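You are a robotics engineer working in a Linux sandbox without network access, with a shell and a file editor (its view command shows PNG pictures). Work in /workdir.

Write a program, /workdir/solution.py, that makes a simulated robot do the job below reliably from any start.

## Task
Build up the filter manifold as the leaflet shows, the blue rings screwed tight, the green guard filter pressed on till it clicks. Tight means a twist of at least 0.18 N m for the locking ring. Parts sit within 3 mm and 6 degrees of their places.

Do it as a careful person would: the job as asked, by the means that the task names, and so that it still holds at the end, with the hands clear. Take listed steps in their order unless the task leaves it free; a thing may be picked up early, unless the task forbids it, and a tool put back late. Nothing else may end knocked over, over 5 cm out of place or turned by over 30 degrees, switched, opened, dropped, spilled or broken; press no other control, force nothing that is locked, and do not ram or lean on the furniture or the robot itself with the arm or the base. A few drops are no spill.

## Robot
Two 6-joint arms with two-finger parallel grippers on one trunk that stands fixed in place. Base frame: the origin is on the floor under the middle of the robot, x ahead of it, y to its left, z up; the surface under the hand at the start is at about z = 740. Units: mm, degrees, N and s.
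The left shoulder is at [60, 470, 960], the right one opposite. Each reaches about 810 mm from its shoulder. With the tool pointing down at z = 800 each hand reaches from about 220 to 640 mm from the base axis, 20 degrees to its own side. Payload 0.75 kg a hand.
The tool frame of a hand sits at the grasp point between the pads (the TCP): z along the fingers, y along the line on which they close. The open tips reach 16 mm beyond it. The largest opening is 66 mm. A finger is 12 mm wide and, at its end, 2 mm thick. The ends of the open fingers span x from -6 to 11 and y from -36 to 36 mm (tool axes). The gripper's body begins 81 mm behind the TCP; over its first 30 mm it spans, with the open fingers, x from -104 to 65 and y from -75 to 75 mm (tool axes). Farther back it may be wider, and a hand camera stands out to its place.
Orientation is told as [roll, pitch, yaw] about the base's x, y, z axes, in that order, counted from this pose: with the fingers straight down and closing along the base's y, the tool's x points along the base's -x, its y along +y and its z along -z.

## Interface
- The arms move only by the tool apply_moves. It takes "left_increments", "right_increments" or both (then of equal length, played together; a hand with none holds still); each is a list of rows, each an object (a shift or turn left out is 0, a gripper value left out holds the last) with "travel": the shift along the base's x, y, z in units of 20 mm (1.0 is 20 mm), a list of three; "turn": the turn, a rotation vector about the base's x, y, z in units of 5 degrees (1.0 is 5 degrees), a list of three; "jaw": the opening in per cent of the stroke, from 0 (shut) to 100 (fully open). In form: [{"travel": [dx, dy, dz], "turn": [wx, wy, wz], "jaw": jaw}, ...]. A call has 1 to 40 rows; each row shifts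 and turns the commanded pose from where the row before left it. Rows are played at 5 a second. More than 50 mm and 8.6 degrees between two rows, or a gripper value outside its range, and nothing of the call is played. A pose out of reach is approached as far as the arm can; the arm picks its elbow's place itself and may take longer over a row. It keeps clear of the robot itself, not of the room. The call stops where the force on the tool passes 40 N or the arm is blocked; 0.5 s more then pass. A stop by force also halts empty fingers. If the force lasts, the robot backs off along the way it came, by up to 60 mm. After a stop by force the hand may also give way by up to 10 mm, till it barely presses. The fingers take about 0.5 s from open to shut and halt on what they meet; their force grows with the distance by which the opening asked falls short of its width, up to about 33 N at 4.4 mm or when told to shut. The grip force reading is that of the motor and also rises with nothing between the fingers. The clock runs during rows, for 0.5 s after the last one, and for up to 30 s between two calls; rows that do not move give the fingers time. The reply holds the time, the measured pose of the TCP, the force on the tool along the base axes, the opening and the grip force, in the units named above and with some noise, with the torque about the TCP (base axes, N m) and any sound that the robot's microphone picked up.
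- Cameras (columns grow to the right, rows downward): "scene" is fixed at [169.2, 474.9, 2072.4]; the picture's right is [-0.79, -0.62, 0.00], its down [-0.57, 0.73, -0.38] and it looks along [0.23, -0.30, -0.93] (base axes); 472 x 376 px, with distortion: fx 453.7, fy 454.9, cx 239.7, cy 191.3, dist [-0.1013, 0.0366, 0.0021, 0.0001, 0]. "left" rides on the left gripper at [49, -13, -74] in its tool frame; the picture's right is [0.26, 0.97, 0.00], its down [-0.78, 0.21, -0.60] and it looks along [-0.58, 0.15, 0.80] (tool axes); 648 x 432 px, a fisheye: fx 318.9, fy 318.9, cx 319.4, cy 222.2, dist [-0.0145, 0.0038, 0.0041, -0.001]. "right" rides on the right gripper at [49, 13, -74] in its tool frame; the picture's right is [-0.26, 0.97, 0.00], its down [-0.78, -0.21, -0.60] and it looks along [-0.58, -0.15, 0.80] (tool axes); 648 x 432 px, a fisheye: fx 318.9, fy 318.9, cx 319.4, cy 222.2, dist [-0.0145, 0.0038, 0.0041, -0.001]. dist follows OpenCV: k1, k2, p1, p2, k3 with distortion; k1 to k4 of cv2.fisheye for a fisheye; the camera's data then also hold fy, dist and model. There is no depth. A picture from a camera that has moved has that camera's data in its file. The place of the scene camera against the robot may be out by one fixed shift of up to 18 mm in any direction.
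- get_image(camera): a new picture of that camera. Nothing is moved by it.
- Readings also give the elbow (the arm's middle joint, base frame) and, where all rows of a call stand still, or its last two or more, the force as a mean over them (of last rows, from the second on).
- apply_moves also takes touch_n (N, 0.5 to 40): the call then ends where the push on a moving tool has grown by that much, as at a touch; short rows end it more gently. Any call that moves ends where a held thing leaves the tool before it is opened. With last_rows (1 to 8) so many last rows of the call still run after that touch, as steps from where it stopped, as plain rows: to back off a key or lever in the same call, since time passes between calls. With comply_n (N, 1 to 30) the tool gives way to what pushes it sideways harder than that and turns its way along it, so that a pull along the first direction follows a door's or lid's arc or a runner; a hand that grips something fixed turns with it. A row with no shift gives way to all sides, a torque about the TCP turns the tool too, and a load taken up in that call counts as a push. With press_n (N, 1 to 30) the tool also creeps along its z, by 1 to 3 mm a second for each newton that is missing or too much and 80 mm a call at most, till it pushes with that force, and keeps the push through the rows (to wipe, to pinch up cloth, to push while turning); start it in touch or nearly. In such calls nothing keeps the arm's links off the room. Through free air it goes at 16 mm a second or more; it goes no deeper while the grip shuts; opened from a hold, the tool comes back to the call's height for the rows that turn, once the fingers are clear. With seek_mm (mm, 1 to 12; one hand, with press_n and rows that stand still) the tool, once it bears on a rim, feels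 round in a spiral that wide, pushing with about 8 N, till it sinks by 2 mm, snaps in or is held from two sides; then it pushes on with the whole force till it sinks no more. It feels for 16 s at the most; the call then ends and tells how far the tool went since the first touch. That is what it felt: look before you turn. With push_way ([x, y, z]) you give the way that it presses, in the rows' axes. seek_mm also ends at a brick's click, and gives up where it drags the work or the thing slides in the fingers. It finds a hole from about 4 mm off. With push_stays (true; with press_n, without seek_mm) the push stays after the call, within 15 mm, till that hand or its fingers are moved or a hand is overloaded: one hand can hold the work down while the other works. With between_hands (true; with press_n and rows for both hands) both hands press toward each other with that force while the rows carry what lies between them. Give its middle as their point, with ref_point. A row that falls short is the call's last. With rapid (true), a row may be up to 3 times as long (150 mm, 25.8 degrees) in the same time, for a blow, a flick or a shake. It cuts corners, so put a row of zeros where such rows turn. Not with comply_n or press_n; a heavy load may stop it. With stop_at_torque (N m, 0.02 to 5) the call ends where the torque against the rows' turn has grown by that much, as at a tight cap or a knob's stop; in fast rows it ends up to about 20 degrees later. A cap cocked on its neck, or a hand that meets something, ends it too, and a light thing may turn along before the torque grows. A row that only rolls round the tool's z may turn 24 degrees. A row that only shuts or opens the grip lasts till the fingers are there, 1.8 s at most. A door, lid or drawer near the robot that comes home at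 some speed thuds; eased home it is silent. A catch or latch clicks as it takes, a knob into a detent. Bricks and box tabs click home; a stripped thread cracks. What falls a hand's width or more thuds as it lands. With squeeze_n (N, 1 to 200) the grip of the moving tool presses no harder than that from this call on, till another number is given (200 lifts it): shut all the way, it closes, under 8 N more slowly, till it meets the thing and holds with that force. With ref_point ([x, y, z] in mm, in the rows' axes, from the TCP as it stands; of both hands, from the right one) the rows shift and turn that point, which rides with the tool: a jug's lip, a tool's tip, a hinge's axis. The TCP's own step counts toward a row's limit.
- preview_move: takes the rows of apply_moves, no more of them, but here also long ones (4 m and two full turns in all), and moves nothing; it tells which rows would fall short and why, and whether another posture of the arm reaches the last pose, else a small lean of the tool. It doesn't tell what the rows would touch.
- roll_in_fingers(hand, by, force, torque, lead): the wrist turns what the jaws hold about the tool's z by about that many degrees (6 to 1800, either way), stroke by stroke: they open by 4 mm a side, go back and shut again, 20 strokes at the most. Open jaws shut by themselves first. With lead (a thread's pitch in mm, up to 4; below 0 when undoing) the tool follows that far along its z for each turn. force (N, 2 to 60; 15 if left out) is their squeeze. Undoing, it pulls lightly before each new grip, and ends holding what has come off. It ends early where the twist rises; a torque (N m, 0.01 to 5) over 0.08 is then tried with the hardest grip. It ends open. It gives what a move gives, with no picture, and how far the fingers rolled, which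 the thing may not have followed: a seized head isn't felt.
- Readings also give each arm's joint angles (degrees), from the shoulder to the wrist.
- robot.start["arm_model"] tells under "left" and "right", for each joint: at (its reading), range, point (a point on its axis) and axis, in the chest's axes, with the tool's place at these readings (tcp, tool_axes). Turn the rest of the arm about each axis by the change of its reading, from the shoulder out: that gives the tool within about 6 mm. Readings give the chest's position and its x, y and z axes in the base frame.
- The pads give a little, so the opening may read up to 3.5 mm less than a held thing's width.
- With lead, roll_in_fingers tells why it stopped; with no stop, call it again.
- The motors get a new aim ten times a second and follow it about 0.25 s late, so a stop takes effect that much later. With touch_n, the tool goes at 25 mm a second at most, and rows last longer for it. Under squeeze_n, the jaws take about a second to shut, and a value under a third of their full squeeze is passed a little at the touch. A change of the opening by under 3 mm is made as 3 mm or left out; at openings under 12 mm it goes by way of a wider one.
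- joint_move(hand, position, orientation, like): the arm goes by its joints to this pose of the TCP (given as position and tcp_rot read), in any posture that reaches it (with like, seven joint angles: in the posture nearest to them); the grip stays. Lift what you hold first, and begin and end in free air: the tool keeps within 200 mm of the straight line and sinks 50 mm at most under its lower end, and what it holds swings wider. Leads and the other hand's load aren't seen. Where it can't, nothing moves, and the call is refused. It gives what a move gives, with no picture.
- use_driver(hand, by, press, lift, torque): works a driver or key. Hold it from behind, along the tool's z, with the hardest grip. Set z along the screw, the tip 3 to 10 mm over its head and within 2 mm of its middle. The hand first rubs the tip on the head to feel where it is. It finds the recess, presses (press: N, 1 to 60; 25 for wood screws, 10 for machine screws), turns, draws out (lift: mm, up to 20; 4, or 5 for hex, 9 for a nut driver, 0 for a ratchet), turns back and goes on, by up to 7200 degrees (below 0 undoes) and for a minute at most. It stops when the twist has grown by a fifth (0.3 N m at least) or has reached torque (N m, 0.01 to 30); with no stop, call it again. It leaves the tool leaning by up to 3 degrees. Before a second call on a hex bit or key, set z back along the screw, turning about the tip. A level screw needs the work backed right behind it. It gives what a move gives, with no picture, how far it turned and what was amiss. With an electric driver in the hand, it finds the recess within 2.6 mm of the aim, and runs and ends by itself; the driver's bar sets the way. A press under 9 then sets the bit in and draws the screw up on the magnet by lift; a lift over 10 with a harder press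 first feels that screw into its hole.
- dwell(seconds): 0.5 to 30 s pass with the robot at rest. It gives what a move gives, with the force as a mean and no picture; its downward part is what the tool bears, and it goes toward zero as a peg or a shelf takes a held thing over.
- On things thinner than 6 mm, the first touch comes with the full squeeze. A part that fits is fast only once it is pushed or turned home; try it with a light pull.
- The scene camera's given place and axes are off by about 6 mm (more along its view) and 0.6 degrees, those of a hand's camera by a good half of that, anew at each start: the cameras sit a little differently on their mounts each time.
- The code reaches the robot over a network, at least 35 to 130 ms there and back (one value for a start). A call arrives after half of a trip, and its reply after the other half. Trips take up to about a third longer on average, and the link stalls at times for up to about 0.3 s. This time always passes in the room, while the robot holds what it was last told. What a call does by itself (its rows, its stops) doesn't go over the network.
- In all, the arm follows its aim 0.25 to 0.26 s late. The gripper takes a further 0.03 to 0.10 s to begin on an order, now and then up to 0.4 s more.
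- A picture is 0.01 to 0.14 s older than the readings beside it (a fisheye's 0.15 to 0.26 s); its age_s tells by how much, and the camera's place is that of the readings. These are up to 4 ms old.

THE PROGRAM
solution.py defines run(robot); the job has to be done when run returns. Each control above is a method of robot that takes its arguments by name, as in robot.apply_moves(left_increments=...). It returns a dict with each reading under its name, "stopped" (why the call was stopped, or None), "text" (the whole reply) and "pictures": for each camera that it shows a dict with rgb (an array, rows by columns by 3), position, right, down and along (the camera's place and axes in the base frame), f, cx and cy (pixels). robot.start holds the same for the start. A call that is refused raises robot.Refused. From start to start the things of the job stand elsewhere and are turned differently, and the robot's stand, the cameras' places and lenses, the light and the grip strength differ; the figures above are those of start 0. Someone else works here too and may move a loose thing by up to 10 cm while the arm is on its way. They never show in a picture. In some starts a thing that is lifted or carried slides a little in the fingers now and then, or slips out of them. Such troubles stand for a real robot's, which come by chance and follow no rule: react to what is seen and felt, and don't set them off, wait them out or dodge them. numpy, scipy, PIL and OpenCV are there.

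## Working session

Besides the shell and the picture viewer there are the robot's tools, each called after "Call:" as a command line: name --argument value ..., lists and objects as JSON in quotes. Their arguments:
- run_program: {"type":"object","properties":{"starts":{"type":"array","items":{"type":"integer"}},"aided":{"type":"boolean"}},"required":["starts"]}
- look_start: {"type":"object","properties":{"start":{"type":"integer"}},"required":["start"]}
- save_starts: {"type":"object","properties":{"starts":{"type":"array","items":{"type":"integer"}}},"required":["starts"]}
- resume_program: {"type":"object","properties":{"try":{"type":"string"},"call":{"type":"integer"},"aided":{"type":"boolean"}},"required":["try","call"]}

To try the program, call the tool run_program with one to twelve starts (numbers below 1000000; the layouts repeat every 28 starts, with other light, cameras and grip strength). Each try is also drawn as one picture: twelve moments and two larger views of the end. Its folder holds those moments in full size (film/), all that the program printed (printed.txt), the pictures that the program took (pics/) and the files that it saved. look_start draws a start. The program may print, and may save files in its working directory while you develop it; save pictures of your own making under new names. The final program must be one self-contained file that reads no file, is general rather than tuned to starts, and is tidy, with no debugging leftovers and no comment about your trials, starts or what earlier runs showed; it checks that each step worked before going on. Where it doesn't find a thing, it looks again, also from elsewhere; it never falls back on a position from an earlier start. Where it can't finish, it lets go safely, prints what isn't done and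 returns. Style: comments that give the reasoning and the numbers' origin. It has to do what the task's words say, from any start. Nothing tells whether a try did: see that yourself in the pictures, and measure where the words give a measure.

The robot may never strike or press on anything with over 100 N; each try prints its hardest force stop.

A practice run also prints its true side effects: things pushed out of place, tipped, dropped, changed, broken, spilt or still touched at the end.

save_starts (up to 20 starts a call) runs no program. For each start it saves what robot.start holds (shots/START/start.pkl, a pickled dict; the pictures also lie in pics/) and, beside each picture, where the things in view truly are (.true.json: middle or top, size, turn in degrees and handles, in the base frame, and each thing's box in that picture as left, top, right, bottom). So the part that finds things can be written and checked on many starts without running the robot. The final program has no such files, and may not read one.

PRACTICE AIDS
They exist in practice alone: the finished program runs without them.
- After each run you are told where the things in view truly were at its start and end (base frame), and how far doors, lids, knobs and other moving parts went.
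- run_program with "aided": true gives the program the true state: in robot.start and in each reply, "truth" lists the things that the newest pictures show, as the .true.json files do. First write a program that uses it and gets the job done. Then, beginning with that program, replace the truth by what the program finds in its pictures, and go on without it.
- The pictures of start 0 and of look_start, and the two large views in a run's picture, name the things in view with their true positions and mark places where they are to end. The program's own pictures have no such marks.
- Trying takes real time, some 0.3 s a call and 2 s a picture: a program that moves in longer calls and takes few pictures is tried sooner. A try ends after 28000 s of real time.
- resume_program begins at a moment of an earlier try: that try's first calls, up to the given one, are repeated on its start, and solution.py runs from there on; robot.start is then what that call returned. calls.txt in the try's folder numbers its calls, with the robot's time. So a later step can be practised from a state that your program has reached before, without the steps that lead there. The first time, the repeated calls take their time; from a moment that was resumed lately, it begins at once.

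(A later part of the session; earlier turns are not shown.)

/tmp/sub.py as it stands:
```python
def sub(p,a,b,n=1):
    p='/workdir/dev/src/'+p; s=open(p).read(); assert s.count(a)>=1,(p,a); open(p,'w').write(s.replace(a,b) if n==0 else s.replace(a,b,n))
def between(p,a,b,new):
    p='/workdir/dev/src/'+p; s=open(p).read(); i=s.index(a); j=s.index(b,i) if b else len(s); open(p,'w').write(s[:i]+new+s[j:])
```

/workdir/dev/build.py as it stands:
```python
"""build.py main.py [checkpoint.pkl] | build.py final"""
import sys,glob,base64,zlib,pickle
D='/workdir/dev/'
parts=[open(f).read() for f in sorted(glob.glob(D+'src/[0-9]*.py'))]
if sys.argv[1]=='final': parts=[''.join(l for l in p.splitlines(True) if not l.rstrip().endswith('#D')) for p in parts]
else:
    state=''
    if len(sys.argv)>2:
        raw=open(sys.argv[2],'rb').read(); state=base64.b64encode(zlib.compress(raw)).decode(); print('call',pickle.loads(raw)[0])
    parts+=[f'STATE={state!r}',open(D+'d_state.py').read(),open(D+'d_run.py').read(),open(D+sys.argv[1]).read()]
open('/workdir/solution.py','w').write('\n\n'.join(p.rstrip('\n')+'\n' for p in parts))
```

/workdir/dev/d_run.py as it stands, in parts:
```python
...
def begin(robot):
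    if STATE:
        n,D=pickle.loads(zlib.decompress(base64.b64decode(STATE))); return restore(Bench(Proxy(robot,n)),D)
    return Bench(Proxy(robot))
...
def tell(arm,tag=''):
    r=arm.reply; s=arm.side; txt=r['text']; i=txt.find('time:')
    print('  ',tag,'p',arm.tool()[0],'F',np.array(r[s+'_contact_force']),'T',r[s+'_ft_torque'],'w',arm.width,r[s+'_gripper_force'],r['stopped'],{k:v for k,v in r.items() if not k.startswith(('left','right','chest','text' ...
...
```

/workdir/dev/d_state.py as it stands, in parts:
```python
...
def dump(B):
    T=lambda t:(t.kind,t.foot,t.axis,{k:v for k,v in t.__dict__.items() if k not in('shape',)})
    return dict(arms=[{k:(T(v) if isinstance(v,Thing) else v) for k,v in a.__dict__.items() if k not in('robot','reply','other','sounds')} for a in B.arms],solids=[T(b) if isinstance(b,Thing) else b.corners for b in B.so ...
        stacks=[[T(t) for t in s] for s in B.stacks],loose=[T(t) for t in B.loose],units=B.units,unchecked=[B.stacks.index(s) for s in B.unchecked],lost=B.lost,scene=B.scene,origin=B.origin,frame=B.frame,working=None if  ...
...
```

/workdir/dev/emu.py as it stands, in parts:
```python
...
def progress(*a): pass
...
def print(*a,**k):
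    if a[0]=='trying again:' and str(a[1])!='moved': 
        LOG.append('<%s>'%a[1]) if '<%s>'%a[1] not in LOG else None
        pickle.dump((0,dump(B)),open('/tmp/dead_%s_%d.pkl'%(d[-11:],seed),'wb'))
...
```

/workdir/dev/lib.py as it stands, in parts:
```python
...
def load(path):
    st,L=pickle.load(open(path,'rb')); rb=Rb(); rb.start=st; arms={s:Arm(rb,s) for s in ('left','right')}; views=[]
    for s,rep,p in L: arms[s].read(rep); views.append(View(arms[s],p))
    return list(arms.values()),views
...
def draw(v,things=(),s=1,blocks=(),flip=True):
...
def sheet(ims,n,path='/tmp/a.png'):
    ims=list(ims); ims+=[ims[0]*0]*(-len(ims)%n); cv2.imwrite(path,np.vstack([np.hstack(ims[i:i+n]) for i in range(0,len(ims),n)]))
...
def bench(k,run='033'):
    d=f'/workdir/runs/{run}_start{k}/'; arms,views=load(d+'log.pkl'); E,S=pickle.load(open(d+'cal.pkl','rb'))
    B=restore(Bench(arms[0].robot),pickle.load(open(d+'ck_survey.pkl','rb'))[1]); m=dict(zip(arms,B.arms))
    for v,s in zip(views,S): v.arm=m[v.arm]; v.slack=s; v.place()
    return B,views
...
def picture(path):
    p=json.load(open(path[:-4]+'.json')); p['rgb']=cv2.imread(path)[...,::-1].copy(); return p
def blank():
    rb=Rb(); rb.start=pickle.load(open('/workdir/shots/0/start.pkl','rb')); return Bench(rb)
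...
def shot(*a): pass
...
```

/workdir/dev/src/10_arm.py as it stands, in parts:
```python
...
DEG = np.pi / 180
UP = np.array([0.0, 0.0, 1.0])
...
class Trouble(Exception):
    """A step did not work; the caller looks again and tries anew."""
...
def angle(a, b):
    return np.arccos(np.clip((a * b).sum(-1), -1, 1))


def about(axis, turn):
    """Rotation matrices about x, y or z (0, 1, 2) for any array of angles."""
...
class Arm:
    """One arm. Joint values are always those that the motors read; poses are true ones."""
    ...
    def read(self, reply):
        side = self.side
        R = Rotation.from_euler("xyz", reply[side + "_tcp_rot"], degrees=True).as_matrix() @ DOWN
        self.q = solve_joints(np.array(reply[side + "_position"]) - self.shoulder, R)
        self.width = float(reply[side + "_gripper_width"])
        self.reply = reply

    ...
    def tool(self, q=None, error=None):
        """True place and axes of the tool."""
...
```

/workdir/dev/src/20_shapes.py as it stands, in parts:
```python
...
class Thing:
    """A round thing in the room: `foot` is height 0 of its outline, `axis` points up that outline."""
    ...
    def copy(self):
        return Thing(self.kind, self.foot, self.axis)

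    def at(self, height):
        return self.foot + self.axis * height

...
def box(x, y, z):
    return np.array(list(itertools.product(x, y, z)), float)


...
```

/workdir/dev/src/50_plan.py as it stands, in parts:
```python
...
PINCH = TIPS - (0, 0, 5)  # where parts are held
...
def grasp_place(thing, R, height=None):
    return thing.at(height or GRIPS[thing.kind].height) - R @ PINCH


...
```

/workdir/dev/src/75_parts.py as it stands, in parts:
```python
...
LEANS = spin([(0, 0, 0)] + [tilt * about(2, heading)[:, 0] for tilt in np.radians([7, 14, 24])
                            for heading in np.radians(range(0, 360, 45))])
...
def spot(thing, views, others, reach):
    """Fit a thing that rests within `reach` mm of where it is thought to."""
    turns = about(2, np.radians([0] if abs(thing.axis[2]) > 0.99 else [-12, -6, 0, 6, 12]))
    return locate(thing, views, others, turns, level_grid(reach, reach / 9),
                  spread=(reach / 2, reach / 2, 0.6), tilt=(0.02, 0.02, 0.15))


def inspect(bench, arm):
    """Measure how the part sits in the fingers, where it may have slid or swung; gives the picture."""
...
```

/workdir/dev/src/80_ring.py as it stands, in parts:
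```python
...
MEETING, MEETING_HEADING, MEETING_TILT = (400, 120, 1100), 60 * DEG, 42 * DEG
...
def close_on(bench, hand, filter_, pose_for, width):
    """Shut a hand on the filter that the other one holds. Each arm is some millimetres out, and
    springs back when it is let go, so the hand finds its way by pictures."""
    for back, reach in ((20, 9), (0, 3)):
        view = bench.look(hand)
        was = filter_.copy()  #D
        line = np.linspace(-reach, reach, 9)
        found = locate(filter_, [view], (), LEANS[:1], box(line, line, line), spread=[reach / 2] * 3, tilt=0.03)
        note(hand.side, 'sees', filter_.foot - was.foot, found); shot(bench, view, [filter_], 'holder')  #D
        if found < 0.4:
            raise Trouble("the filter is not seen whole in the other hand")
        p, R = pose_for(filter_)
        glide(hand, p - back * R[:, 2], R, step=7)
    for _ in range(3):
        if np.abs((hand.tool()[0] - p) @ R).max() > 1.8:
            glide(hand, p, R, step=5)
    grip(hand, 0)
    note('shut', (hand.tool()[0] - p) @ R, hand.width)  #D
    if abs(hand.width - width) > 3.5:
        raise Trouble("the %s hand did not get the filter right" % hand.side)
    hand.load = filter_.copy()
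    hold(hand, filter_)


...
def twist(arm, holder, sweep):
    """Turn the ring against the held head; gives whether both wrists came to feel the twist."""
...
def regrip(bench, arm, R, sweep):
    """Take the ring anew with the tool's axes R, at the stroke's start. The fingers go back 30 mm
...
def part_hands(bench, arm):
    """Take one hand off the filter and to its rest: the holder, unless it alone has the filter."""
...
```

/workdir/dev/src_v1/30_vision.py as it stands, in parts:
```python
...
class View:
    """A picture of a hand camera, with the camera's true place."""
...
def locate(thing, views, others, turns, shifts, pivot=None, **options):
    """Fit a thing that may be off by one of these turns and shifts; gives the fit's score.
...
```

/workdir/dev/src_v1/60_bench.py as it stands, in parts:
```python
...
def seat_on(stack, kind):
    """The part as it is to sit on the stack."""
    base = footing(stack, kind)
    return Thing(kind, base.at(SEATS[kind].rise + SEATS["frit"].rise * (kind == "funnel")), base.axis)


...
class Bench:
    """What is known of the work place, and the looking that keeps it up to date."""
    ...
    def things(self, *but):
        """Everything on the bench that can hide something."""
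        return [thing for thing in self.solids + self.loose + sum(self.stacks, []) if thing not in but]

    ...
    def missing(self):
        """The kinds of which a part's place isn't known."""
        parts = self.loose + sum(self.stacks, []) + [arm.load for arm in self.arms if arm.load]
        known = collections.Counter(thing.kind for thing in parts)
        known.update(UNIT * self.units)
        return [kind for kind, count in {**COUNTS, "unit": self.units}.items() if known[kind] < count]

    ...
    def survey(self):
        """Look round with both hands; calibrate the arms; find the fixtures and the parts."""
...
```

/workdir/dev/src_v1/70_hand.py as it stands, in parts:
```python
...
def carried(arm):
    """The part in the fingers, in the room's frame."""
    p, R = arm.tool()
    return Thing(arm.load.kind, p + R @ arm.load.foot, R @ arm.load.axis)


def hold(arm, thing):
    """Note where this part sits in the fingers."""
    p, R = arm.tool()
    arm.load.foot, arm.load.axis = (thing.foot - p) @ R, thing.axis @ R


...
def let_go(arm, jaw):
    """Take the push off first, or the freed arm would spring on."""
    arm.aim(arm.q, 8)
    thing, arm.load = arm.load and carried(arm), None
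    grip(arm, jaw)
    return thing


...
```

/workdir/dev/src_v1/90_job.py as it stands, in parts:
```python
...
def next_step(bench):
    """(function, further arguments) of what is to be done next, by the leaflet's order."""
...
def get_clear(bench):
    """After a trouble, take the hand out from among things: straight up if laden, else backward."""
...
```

```bash
cd /workdir/dev; cat > /tmp/e.py <<'E'
exec(open('/tmp/sub.py').read())
sub('80_ring.py','''        view = bench.look(hand)
        was = filter_.copy()  #D
        line = np.linspace(-reach, reach, 9)
''','''        view, was, line = bench.look(hand), filter_.copy(), np.linspace(-reach, reach, 9)
''')
sub('80_ring.py','''            raise Trouble("the filter is not seen whole in the other hand")''','''            filter_.foot, filter_.axis = was.foot, was.axis
            raise Trouble("the filter is not seen whole in the other hand")''')
E
python3 /tmp/e.py; cat > rebuild.py <<'E'
exec(open('/workdir/dev/lib.py').read())
d='/workdir/runs/053_start124/pics/'
P=sorted(glob.glob(d+'*.png'),key=lambda p:int(os.path.basename(p).split('_')[0]))[3:]
it=iter(P); B=blank()
def look(self,arm):
    f=next(it); assert arm.side in f; v=View(arm,picture(f)); arm.q=v.q; return v
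Bench.look=look; Arm.follow=lambda *a,**k:None; Bench.travel=lambda *a,**k:None
B.survey(); print(B.missing(),B.origin)
L,R=B.arms
for s in B.stacks[:3]: s.append(seat_on(s,'bung'))
for s in B.stacks[1:3]: s.append(seat_on(s,'unit')); s[-1].tight=True
B.stacks[3].append(seat_on(B.stacks[3],'guard')); B.units=3
B.loose=[t for t in B.loose if t.kind=='lid']; print([t.middle for t in B.loose])
it=iter([d+'1024_right.png']); R.width=57.5; v=B.look(R); p,Rt=R.tool()
R.load=Thing('unit',np.zeros(3)); ax=about(2,-MEETING_HEADING)@about(1,MEETING_TILT)@UP
hold(R,Thing('unit',R.at(PINCH)-ax*67.8,ax))
def note(*a,end='\n'): print(*a)
it=iter([d+'1024_right.png']); inspect(B,R); R.R0=Rt; B.working=R
cv2.imwrite('/tmp/a.png',draw(v,[carried(R)]))
for n in ('1026_left','1028_left'):
    it=iter([d+n+'.png']); v=B.look(L); f=carried(R); line=np.linspace(-9,9,9); print(locate(f,[v],(),LEANS[:1],box(line,line,line),spread=[4.5]*3,tilt=.03),f.foot-carried(R).foot)
pickle.dump((989,dump(B)),open('/tmp/ck124.pkl','wb'))
E
python3 rebuild.py; cat > t_regrip.py <<'E'
def run(robot):
    B=begin(robot); B.robot.B=B; holder,arm=B.arms
    for a in B.arms: a.read(robot.start); a.lag=np.zeros(6); tell(a,a.side)
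    R,sweep=arm.R0,75*DEG
    for a in B.arms: shot(B,B.look(a),[carried(arm)],'end_'+a.side)
    holder.load=carried(arm); hold(holder,carried(arm))
    try:
        regrip(B,arm,R,sweep)
        for k in range(6):
            if twist(arm,holder,sweep): break
            regrip(B,arm,R,sweep)
        print('TIGHT',k); arm.load.tight=holder.load.tight=True
        let_go(arm,66)
    except Trouble as e: print('TROUBLE',e)
    part_hands(B,arm); progress(B,(part_hands,))
    try:
        for _ in range(4):
            step=next_step(B)
            if step[0] is fetch and step[1]=='lid': break
            try: step[0](B,*step[1:]); progress(B,step)
            except Trouble as e: print('TROUBLE',e); get_clear(B)
    finally: pickle.dump(B.robot.log,open('calls.pkl','wb'))
    print(' '*2100); print('END')
E
python3 build.py t_regrip.py /tmp/ck124.pkl
```

```text
[] [491.21  95.92 740.  ]
[array([376.45, -96.54, 752.53]), array([ 496.9 , -177.71,  752.47]), array([ 499.91, -270.03,  752.43])]
inspect [-0.69  0.05 -0.7 ] deg 2.5 0.2302453093610149 w 57.5
0.26876570467778615 [ 1.32 -1.52 -0.53]
0.24405896682235695 [-0.48  1.42  0.51]
call 989
```

View /tmp/a.png

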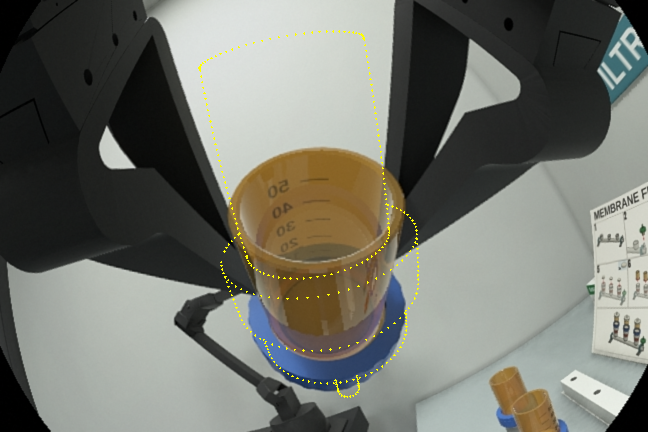

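```bash
cd /workdir/dev; cat >> rebuild.py <<'E'
ims=[]
it=iter([d+'1015_right.png']); v=B.look(R); u=seat_on(B.stacks[0],'unit'); print(spot(u,[v],B.things(),9),u.foot,u.axis,'slant',angle(R.tool()[1][:,2],-UP)/DEG); ims.append(draw(v,[u]))
Rg=R.tool()[1]; R.load.foot,R.load.axis=(u.foot-grasp_place(u,Rg))@Rg,u.axis@Rg
for n in ('1021_right','1024_right'):
    it=iter([d+n+'.png']*2); v=B.look(R); inspect(B,R); ims.append(draw(v,[carried(R)])); print(carried(R).axis, R.load.axis, carried(R).at(66))
for n in ('1026_left','1028_left'):
    it=iter([d+n+'.png']); v=B.look(L); f=carried(R); line=np.linspace(-9,9,9); print(locate(f,[v],(),LEANS[:1],box(line,line,line),spread=[4.5]*3,tilt=.03),f.foot-carried(R).foot,f.axis); ims.append(draw(v,[f]))
sheet(ims,2,'/tmp/b.png')
pickle.dump((989,dump(B)),open('/tmp/ck124.pkl','wb'))
E
python3 rebuild.py
```

```text
[] [491.21  95.92 740.  ]
[array([376.45, -96.54, 752.53]), array([ 496.9 , -177.71,  752.47]), array([ 499.91, -270.03,  752.43])]
inspect [-0.69  0.05 -0.7 ] deg 2.5 0.2302453093610149 w 57.5
0.26876570467778615 [ 1.32 -1.52 -0.53]
0.24405896682235695 [-0.48  1.42  0.51]
0.6863007530846368 [490.16  -4.48 784.41] [-0. -0.  1.] slant 29.489696906109646
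inspect [-2.54 -0.14  0.56] deg 5.5 0.33519600537277716 w 57.5
[-0.1  -0.07  0.99] [-0.4   0.03 -0.91] [492.14  -1.78 887.78]
inspect [ -6.23  -0.28 -15.86] deg 17.8 0.49408263191566193 w 57.5
[ 0.34 -0.86  0.37] [-0.1   0.03 -0.99] [ 416.63 -132.69 1125.84]
0.24990534015820343 [ 2.72 -8.81  9.3 ] [ 0.34 -0.86  0.38]
0.20080189322495492 [ 0.52 -0.05  0.02] [ 0.33 -0.87  0.37]
```

View /tmp/b.png

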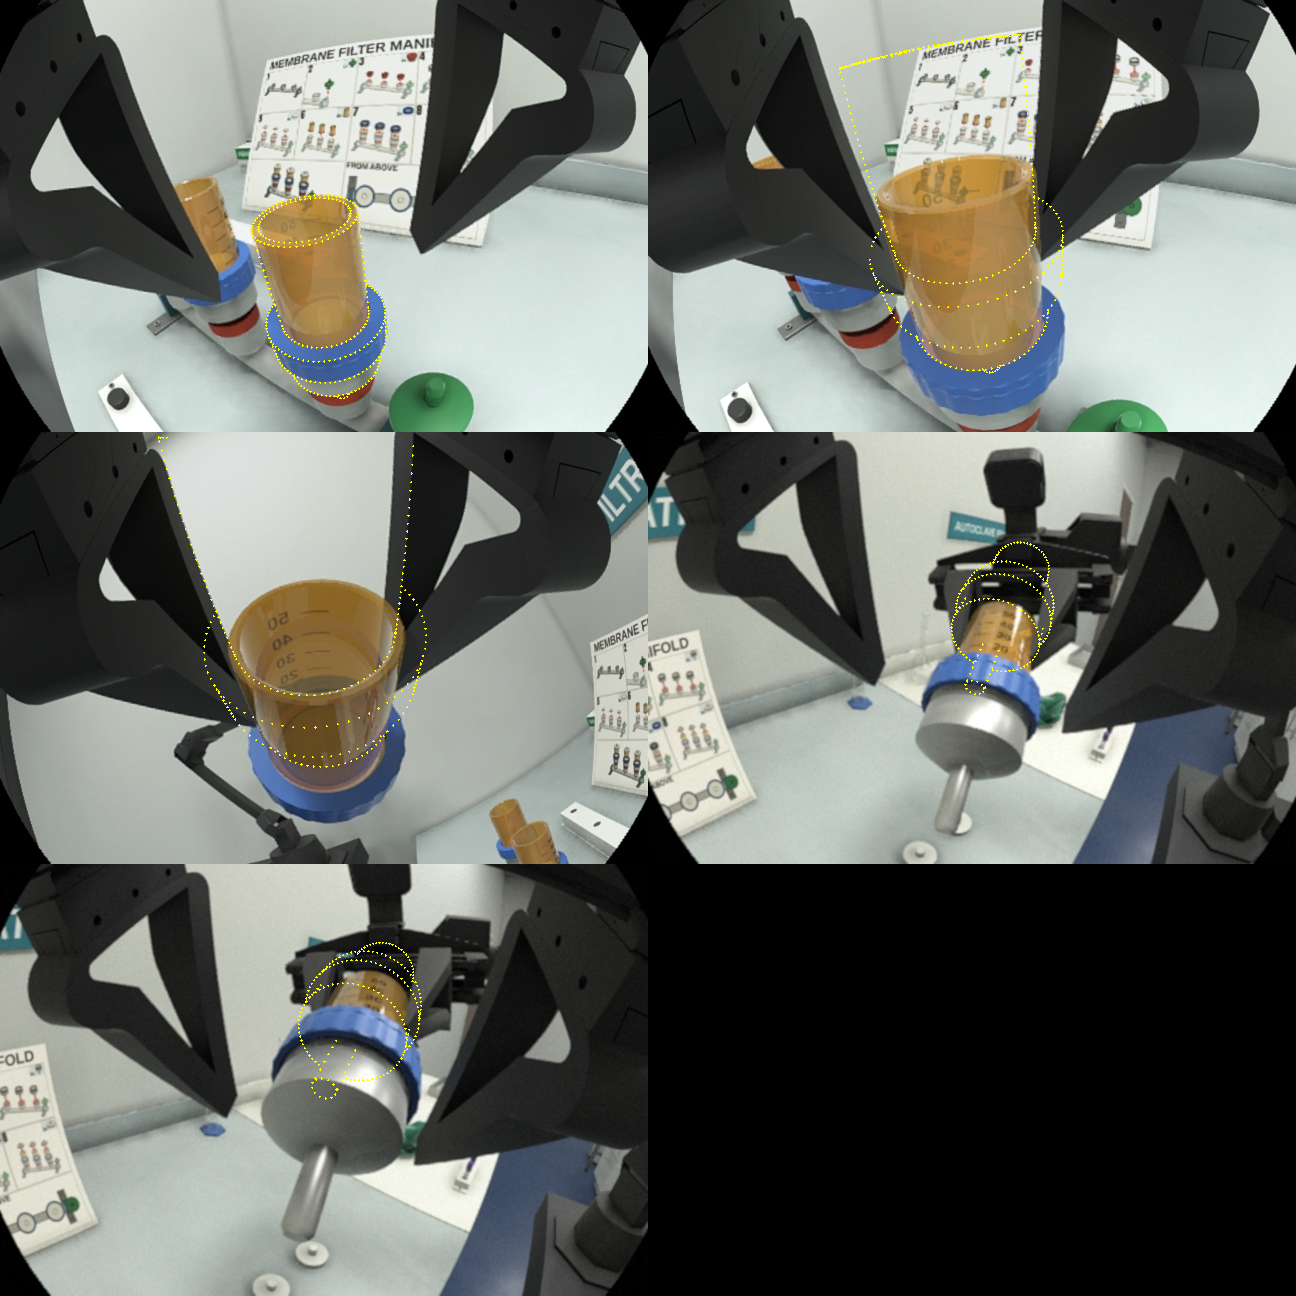

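```bash
cd /workdir/dev; ls; wc -l src/*.py; cat src/80_ring.py
```

```text
ba2.pkl
base0.py
build.py
calls.py
d_run.py
d_state.py
emu.py
final_v1.py
final_v2.py
final_v3.py
fing.py
ident.py
kin0.py
lib.py
lint.py
off.py
plot.py
pr.py
rebuild.py
sm.py
src
src_v1
t_a.py
t_drop.py
t_id.py
t_job.py
t_move.py
t_regrip.py
t_seek.py
t_some.py
t_survey.py
t_x.py
vs.py
x_common.py
   345 src/10_arm.py
   216 src/20_shapes.py
   240 src/30_vision.py
   170 src/40_calib.py
   143 src/45_find.py
   192 src/50_plan.py
   273 src/60_bench.py
    88 src/70_hand.py
   338 src/75_parts.py
   180 src/77_moves.py
   224 src/80_ring.py
   123 src/90_job.py
  2532 total
# ----------------------------------------------------------------------------- the locking ring

# The head turns freely in its bung, so a ring can be run down on the manifold but not tightened
# there, and both hands don't reach every port. So the filter is lifted out by its ring, the
# other hand holds its head against the twist, and it is set back.
THREAD = 4.2  # mm that the ring goes down, in two turns (measured in pictures)
TWIST = 0.38  # N m as read; friction adds up to 0.1, so this is well over the 0.18 asked for

# Where the hands meet when the left one has the ring (the right one mirrors it): the ring's
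# middle, and the heading and tilt of the filter, which stays upright enough to keep its frit.
MEETING, MEETING_HEADING, MEETING_TILT = (400, 120, 1100), 60 * DEG, 42 * DEG
HOLDER_HEIGHT, HOLDER_SLANT = 47.0, 103 * DEG  # on the head's plain barrel, from a little below


def orbit(arm, thing, R, turns):
    """Joints that pinch the thing with the tool's axes R turned about it by each of these angles."""
    R = spin(np.multiply.outer(turns, thing.axis)) @ R
    return arm.joints(grasp_place(thing, R), R, slack=8 * DEG)


def plan_strokes(bench, thing):
    """The arm, its tool's axes at the start and the angle of the longest easy stroke round a ring.

    A little slant is better than none: it keeps all the joints sliding, so that none is stuck astray."""
    offers = []
    for arm in bench.arms:
        for slant, costs in zip(SLANTS, grasp_costs(arm, thing, bench.obstacles(thing), 60)):
            if abs(slant) < GRIPS[thing.kind].slant:
                cost, first, steps = best_stroke(costs)
                offers.append((cost + (slant / (30 * DEG)) ** 2 + 3 * (abs(slant) < DEG), arm,
                               grasp_axes(thing.axis, slant, TURNS[first]), steps * TURNS[1]))
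    cost, *best = min(offers, key=lambda offer: offer[0])
    note('STROKES', best[0].side, 'slant %.0f' % (angle(best[1][:, 2], -UP) / DEG), best[2] / DEG, cost)  #D
    if not np.isfinite(cost):
        raise Trouble("no hand can turn this ring")
    return best


def stroke(arm, ring, way):
    """Close the fingers on the ring, turn it through these joints and let go."""
    steer(arm, PINCH, ring.at(GRIPS["ring"].height), 1.5, dip=2.5)
    grip(arm, 0)
    note(' stroke', rel(arm, arm.at(PINCH) - ring.at(10)), arm.width, end='')  #D
    if arm.width < GRIPS["ring"].width - 3:
        let_go(arm, 66)
        raise Trouble("the fingers missed the ring")
    # Pressed down with 10 N, the head sticks in its bung more than the ring does on the head.
    arm.follow([(q, 14) for q in way[1:]], rest=False, force=10)
    note('', rel(arm, arm.at(PINCH) - ring.at(10)), rel(arm, np.array(arm.reply[arm.side + '_contact_force'])))  #D
    let_go(arm, 66)


def thread_taken(bench, stack, view):
    """How far the ring has gone down, measured against the funnel that it is centred on."""
    funnel, ring = stack[-2:]
    locate(ring, [view], bench.things(ring), LEANS[:1], NEAR - UP * 3, spread=(2.5, 2.5, 3), tilt=0.04)
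    funnel.foot, funnel.axis = ring.foot + UP * (THREAD / 2 - SEATS["ring"].rise), UP
    locate(funnel, [view], bench.things(funnel), LEANS[:1], box((-1, 0, 1), (-1, 0, 1), np.arange(-4.5, 5, 1.5)),
           spread=(1, 1, 2), tilt=0.04)
    note('GONE', SEATS["ring"].rise - (ring.foot - funnel.foot) @ funnel.axis, ring.score, funnel.score, ring.foot, funnel.foot); shot(bench, view, stack, 'run_down')  #D
    if min(ring.score, funnel.score) < 0.38:
        bench.doubt(ring)
        raise Trouble("the ring has not stayed on its funnel")
    return SEATS["ring"].rise - (ring.foot - funnel.foot) @ funnel.axis


def run_down(bench, stack):
    """Screw the ring down on the manifold till the picture shows it well on the thread."""
    ring = stack[-1]
    bench.scene = ring.middle
    arm, R, sweep = plan_strokes(bench, ring)
    turns = np.linspace(0, -sweep, int(sweep / (14 * DEG)) + 1)
    for total in (720, 360):
        reach_for(bench, arm, ring, R)
        upright, lowest = Thing.around("ring", ring.middle), seat_on(stack[:-1], "ring").foot[2] - THREAD
        for count in range(int(np.ceil(total * DEG / sweep - 0.01))):
            way = orbit(arm, upright, R, turns)
            if count:
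                arm.follow([(q, 18) for q in way[-2::-1]])
            stroke(arm, upright, way)
            upright.foot[2] = max(upright.foot[2] - THREAD * sweep / (720 * DEG), lowest)
        back_off(arm)
        if thread_taken(bench, stack, bench.look(arm)) > 0.6 * THREAD:
            stack[2:] = [Thing("unit", stack[-2].foot - UP * SHAPES["head"].top)]
            bench.units += 1
            return
    raise Trouble("the ring did not take on its thread")


def holder_pose(filter_):
    R = grasp_axes(filter_.axis, HOLDER_SLANT, 0.0)
    return grasp_place(filter_, R, HOLDER_HEIGHT), R


def present(bench, arm):
    """Hold the filter out to the other hand; gives the angle through which this one can turn there."""
    axis = about(2, arm.sign * MEETING_HEADING) @ about(1, MEETING_TILT) @ UP
    goal = Thing("unit", np.multiply(MEETING, (1, arm.sign, 1)) - axis * 66, axis)
    p, R = carry_poses(arm, goal)
    gaps = hand_room(p, R, 66, bench.obstacles() + hand_blocks(*holder_pose(goal)))
    cost, first, steps = best_stroke(np.nan_to_num(strain(arm.joints(p, R)), nan=np.inf) + gap_cost(gaps + 2.5))
    note('MEET', TURNS[first] / DEG, steps, cost, gaps[first], gaps[first - steps])  #D
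    if not np.isfinite(cost):
        raise Trouble("the hands can't meet with the ring held so")
    bench.travel(arm, arm.joints(p[first], R[first]))
    inspect(bench, arm)
    return min(steps, 5) * TURNS[1]


def close_on(bench, hand, filter_, pose_for, width):
    """Shut a hand on the filter that the other one holds. Each arm is some millimetres out, and
    springs back when it is let go, so the hand finds its way by pictures."""
    for back, reach in ((20, 9), (0, 3)):
        view, was, line = bench.look(hand), filter_.copy(), np.linspace(-reach, reach, 9)
        found = locate(filter_, [view], (), LEANS[:1], box(line, line, line), spread=[reach / 2] * 3, tilt=0.03)
        note(hand.side, 'sees', filter_.foot - was.foot, found); shot(bench, view, [filter_], 'holder')  #D
        if found < 0.4:
            filter_.foot, filter_.axis = was.foot, was.axis
            raise Trouble("the filter is not seen whole in the other hand")
        p, R = pose_for(filter_)
        glide(hand, p - back * R[:, 2], R, step=7)
    for _ in range(3):
        if np.abs((hand.tool()[0] - p) @ R).max() > 1.8:
            glide(hand, p, R, step=5)
    grip(hand, 0)
    note('shut', (hand.tool()[0] - p) @ R, hand.width)  #D
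    if abs(hand.width - width) > 3.5:
        raise Trouble("the %s hand did not get the filter right" % hand.side)
    hand.load = filter_.copy()
    hold(hand, filter_)


def take_head(bench, holder, filter_):
    p, R = holder_pose(filter_)
    way = route(holder, holder.joints(p - HOVER * R[:, 2], R, slack=8 * DEG), 66, bench.obstacles() + [filter_])
    holder.follow([(q, 40) for q in way], 66)
    close_on(bench, holder, filter_, holder_pose, GRIPS["head"].width)


def twist(arm, holder, sweep):
    """Turn the ring against the held head; gives whether both wrists came to feel the twist."""
    filter_, (p, R) = carried(arm), arm.tool()
    turns = spin(np.multiply.outer(np.arange(0, -sweep - 1e-6, -5 * DEG), filter_.axis))
    way = arm.joints(filter_.foot + turns @ (p - filter_.foot), turns @ R, slack=8 * DEG)
    at_rest = np.array(arm.reply[holder.side + "_ft_torque"])
    for q in way[np.isfinite(way).all(1)][1:]:
        arm.follow([(q, 10)], rest=False)
        felt = arm.reply[arm.side + "_ft_torque"] @ filter_.axis
        held = (at_rest - arm.reply[holder.side + "_ft_torque"]) @ filter_.axis
        print('[%.2f %.2f %.1f]' % (felt, held, arm.width), end='')  #D
        if felt > TWIST and held > 0.6 * TWIST:
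            return True
    return False


def regrip(bench, arm, R, sweep):
    """Take the ring anew with the tool's axes R, at the stroke's start. The fingers go back 30 mm
    up the funnel, where they have 12 mm of room a side instead of the ring's 4."""
    filter_, axes = carried(arm), spin(np.outer(np.linspace(-sweep, 0, 6), carried(arm).axis)) @ R
    for attempt in range(4):
        arm.other.aim(arm.other.q, 8)
        let_go(arm, 66)
        shift(arm, -30 * arm.tool()[1][:, 2])
        way = arm.joints(grasp_place(filter_, axes) - 30 * axes[..., 2], axes, slack=8 * DEG)
        arm.follow([(q, 14) for q in way[-1 if attempt else 0:] if np.isfinite(q).all()] or [(arm.q, 14)])
        with contextlib.suppress(Trouble):
            return close_on(bench, arm, filter_, lambda seen: (grasp_place(seen, R), R), GRIPS["unit"].width)
    raise Trouble("the fingers missed the ring")


def part_hands(bench, arm):
    """Take one hand off the filter and to its rest: the holder, unless it alone has the filter."""
    spare = arm if arm.other.load and not arm.load else arm.other
    bench.working = spare.other
    spare.other.aim(spare.other.q, 8)
    let_go(spare, 66)
    for _ in range(1 + (spare is arm)):  # the funnel reaches far in between the fingers on the ring
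        back_off(spare)
    spare.follow([(posture(spare, *REST), 40)])


def check_lift(bench, arm, stack, view):
    """See that the ring has brought the funnel up with it, and so the head."""
    parts = list(stack)
    for kind in UNIT[:3]:
        parts.append(seat_on(parts, kind))
    filter_ = carried(arm)
    ring = Thing("ring", filter_.at(GRIPS["unit"].height - GRIPS["ring"].height), filter_.axis)
    stayed, came = (fit(funnel, [view], [ring], spread=(2, 2, 2), tilt=0.03) for funnel in
                    (parts[-1].copy(), Thing("funnel", filter_.at(SHAPES["head"].top), filter_.axis)))
    note('LIFT', stayed, came)  #D
    if stayed > max(0.5, came + 0.1):
        stack[:], arm.load = parts, ring.copy()
        hold(arm, ring)
        bench.units -= 1
        raise Trouble("the ring came up alone")


def tighten(bench, stack):
    filter_ = stack[2]
    obstacles = bench.obstacles(filter_)
    cost, source, slant, _ = best_move(sources_of(bench, filter_, obstacles),
                                       seat_ends(bench, "unit", [stack[:2]], obstacles))
    if not np.isfinite(cost):
        raise Trouble("no hand can lift this filter out")
    arm, holder = source.arm, source.arm.other
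    note('LIFTOUT', arm.side, 'slant %.0f' % (SLANTS[slant] / DEG), cost)  #D
    bench.loose.append(stack.pop())
    check_lift(bench, arm, stack, take(bench, source, slant))
    shift(arm, UP * 15)
    sweep, R = present(bench, arm), arm.tool()[1]
    try:
        take_head(bench, holder, carried(arm))
        turned = 0
        while not twist(arm, holder, sweep):
            turned += sweep
            if turned > 720 * DEG:
                raise Trouble("the ring does not come tight")
            regrip(bench, arm, R, sweep)
        arm.load.tight = True
    finally:
        part_hands(bench, arm)
    inspect(bench, arm)
    deliver(bench, arm, stack)
```

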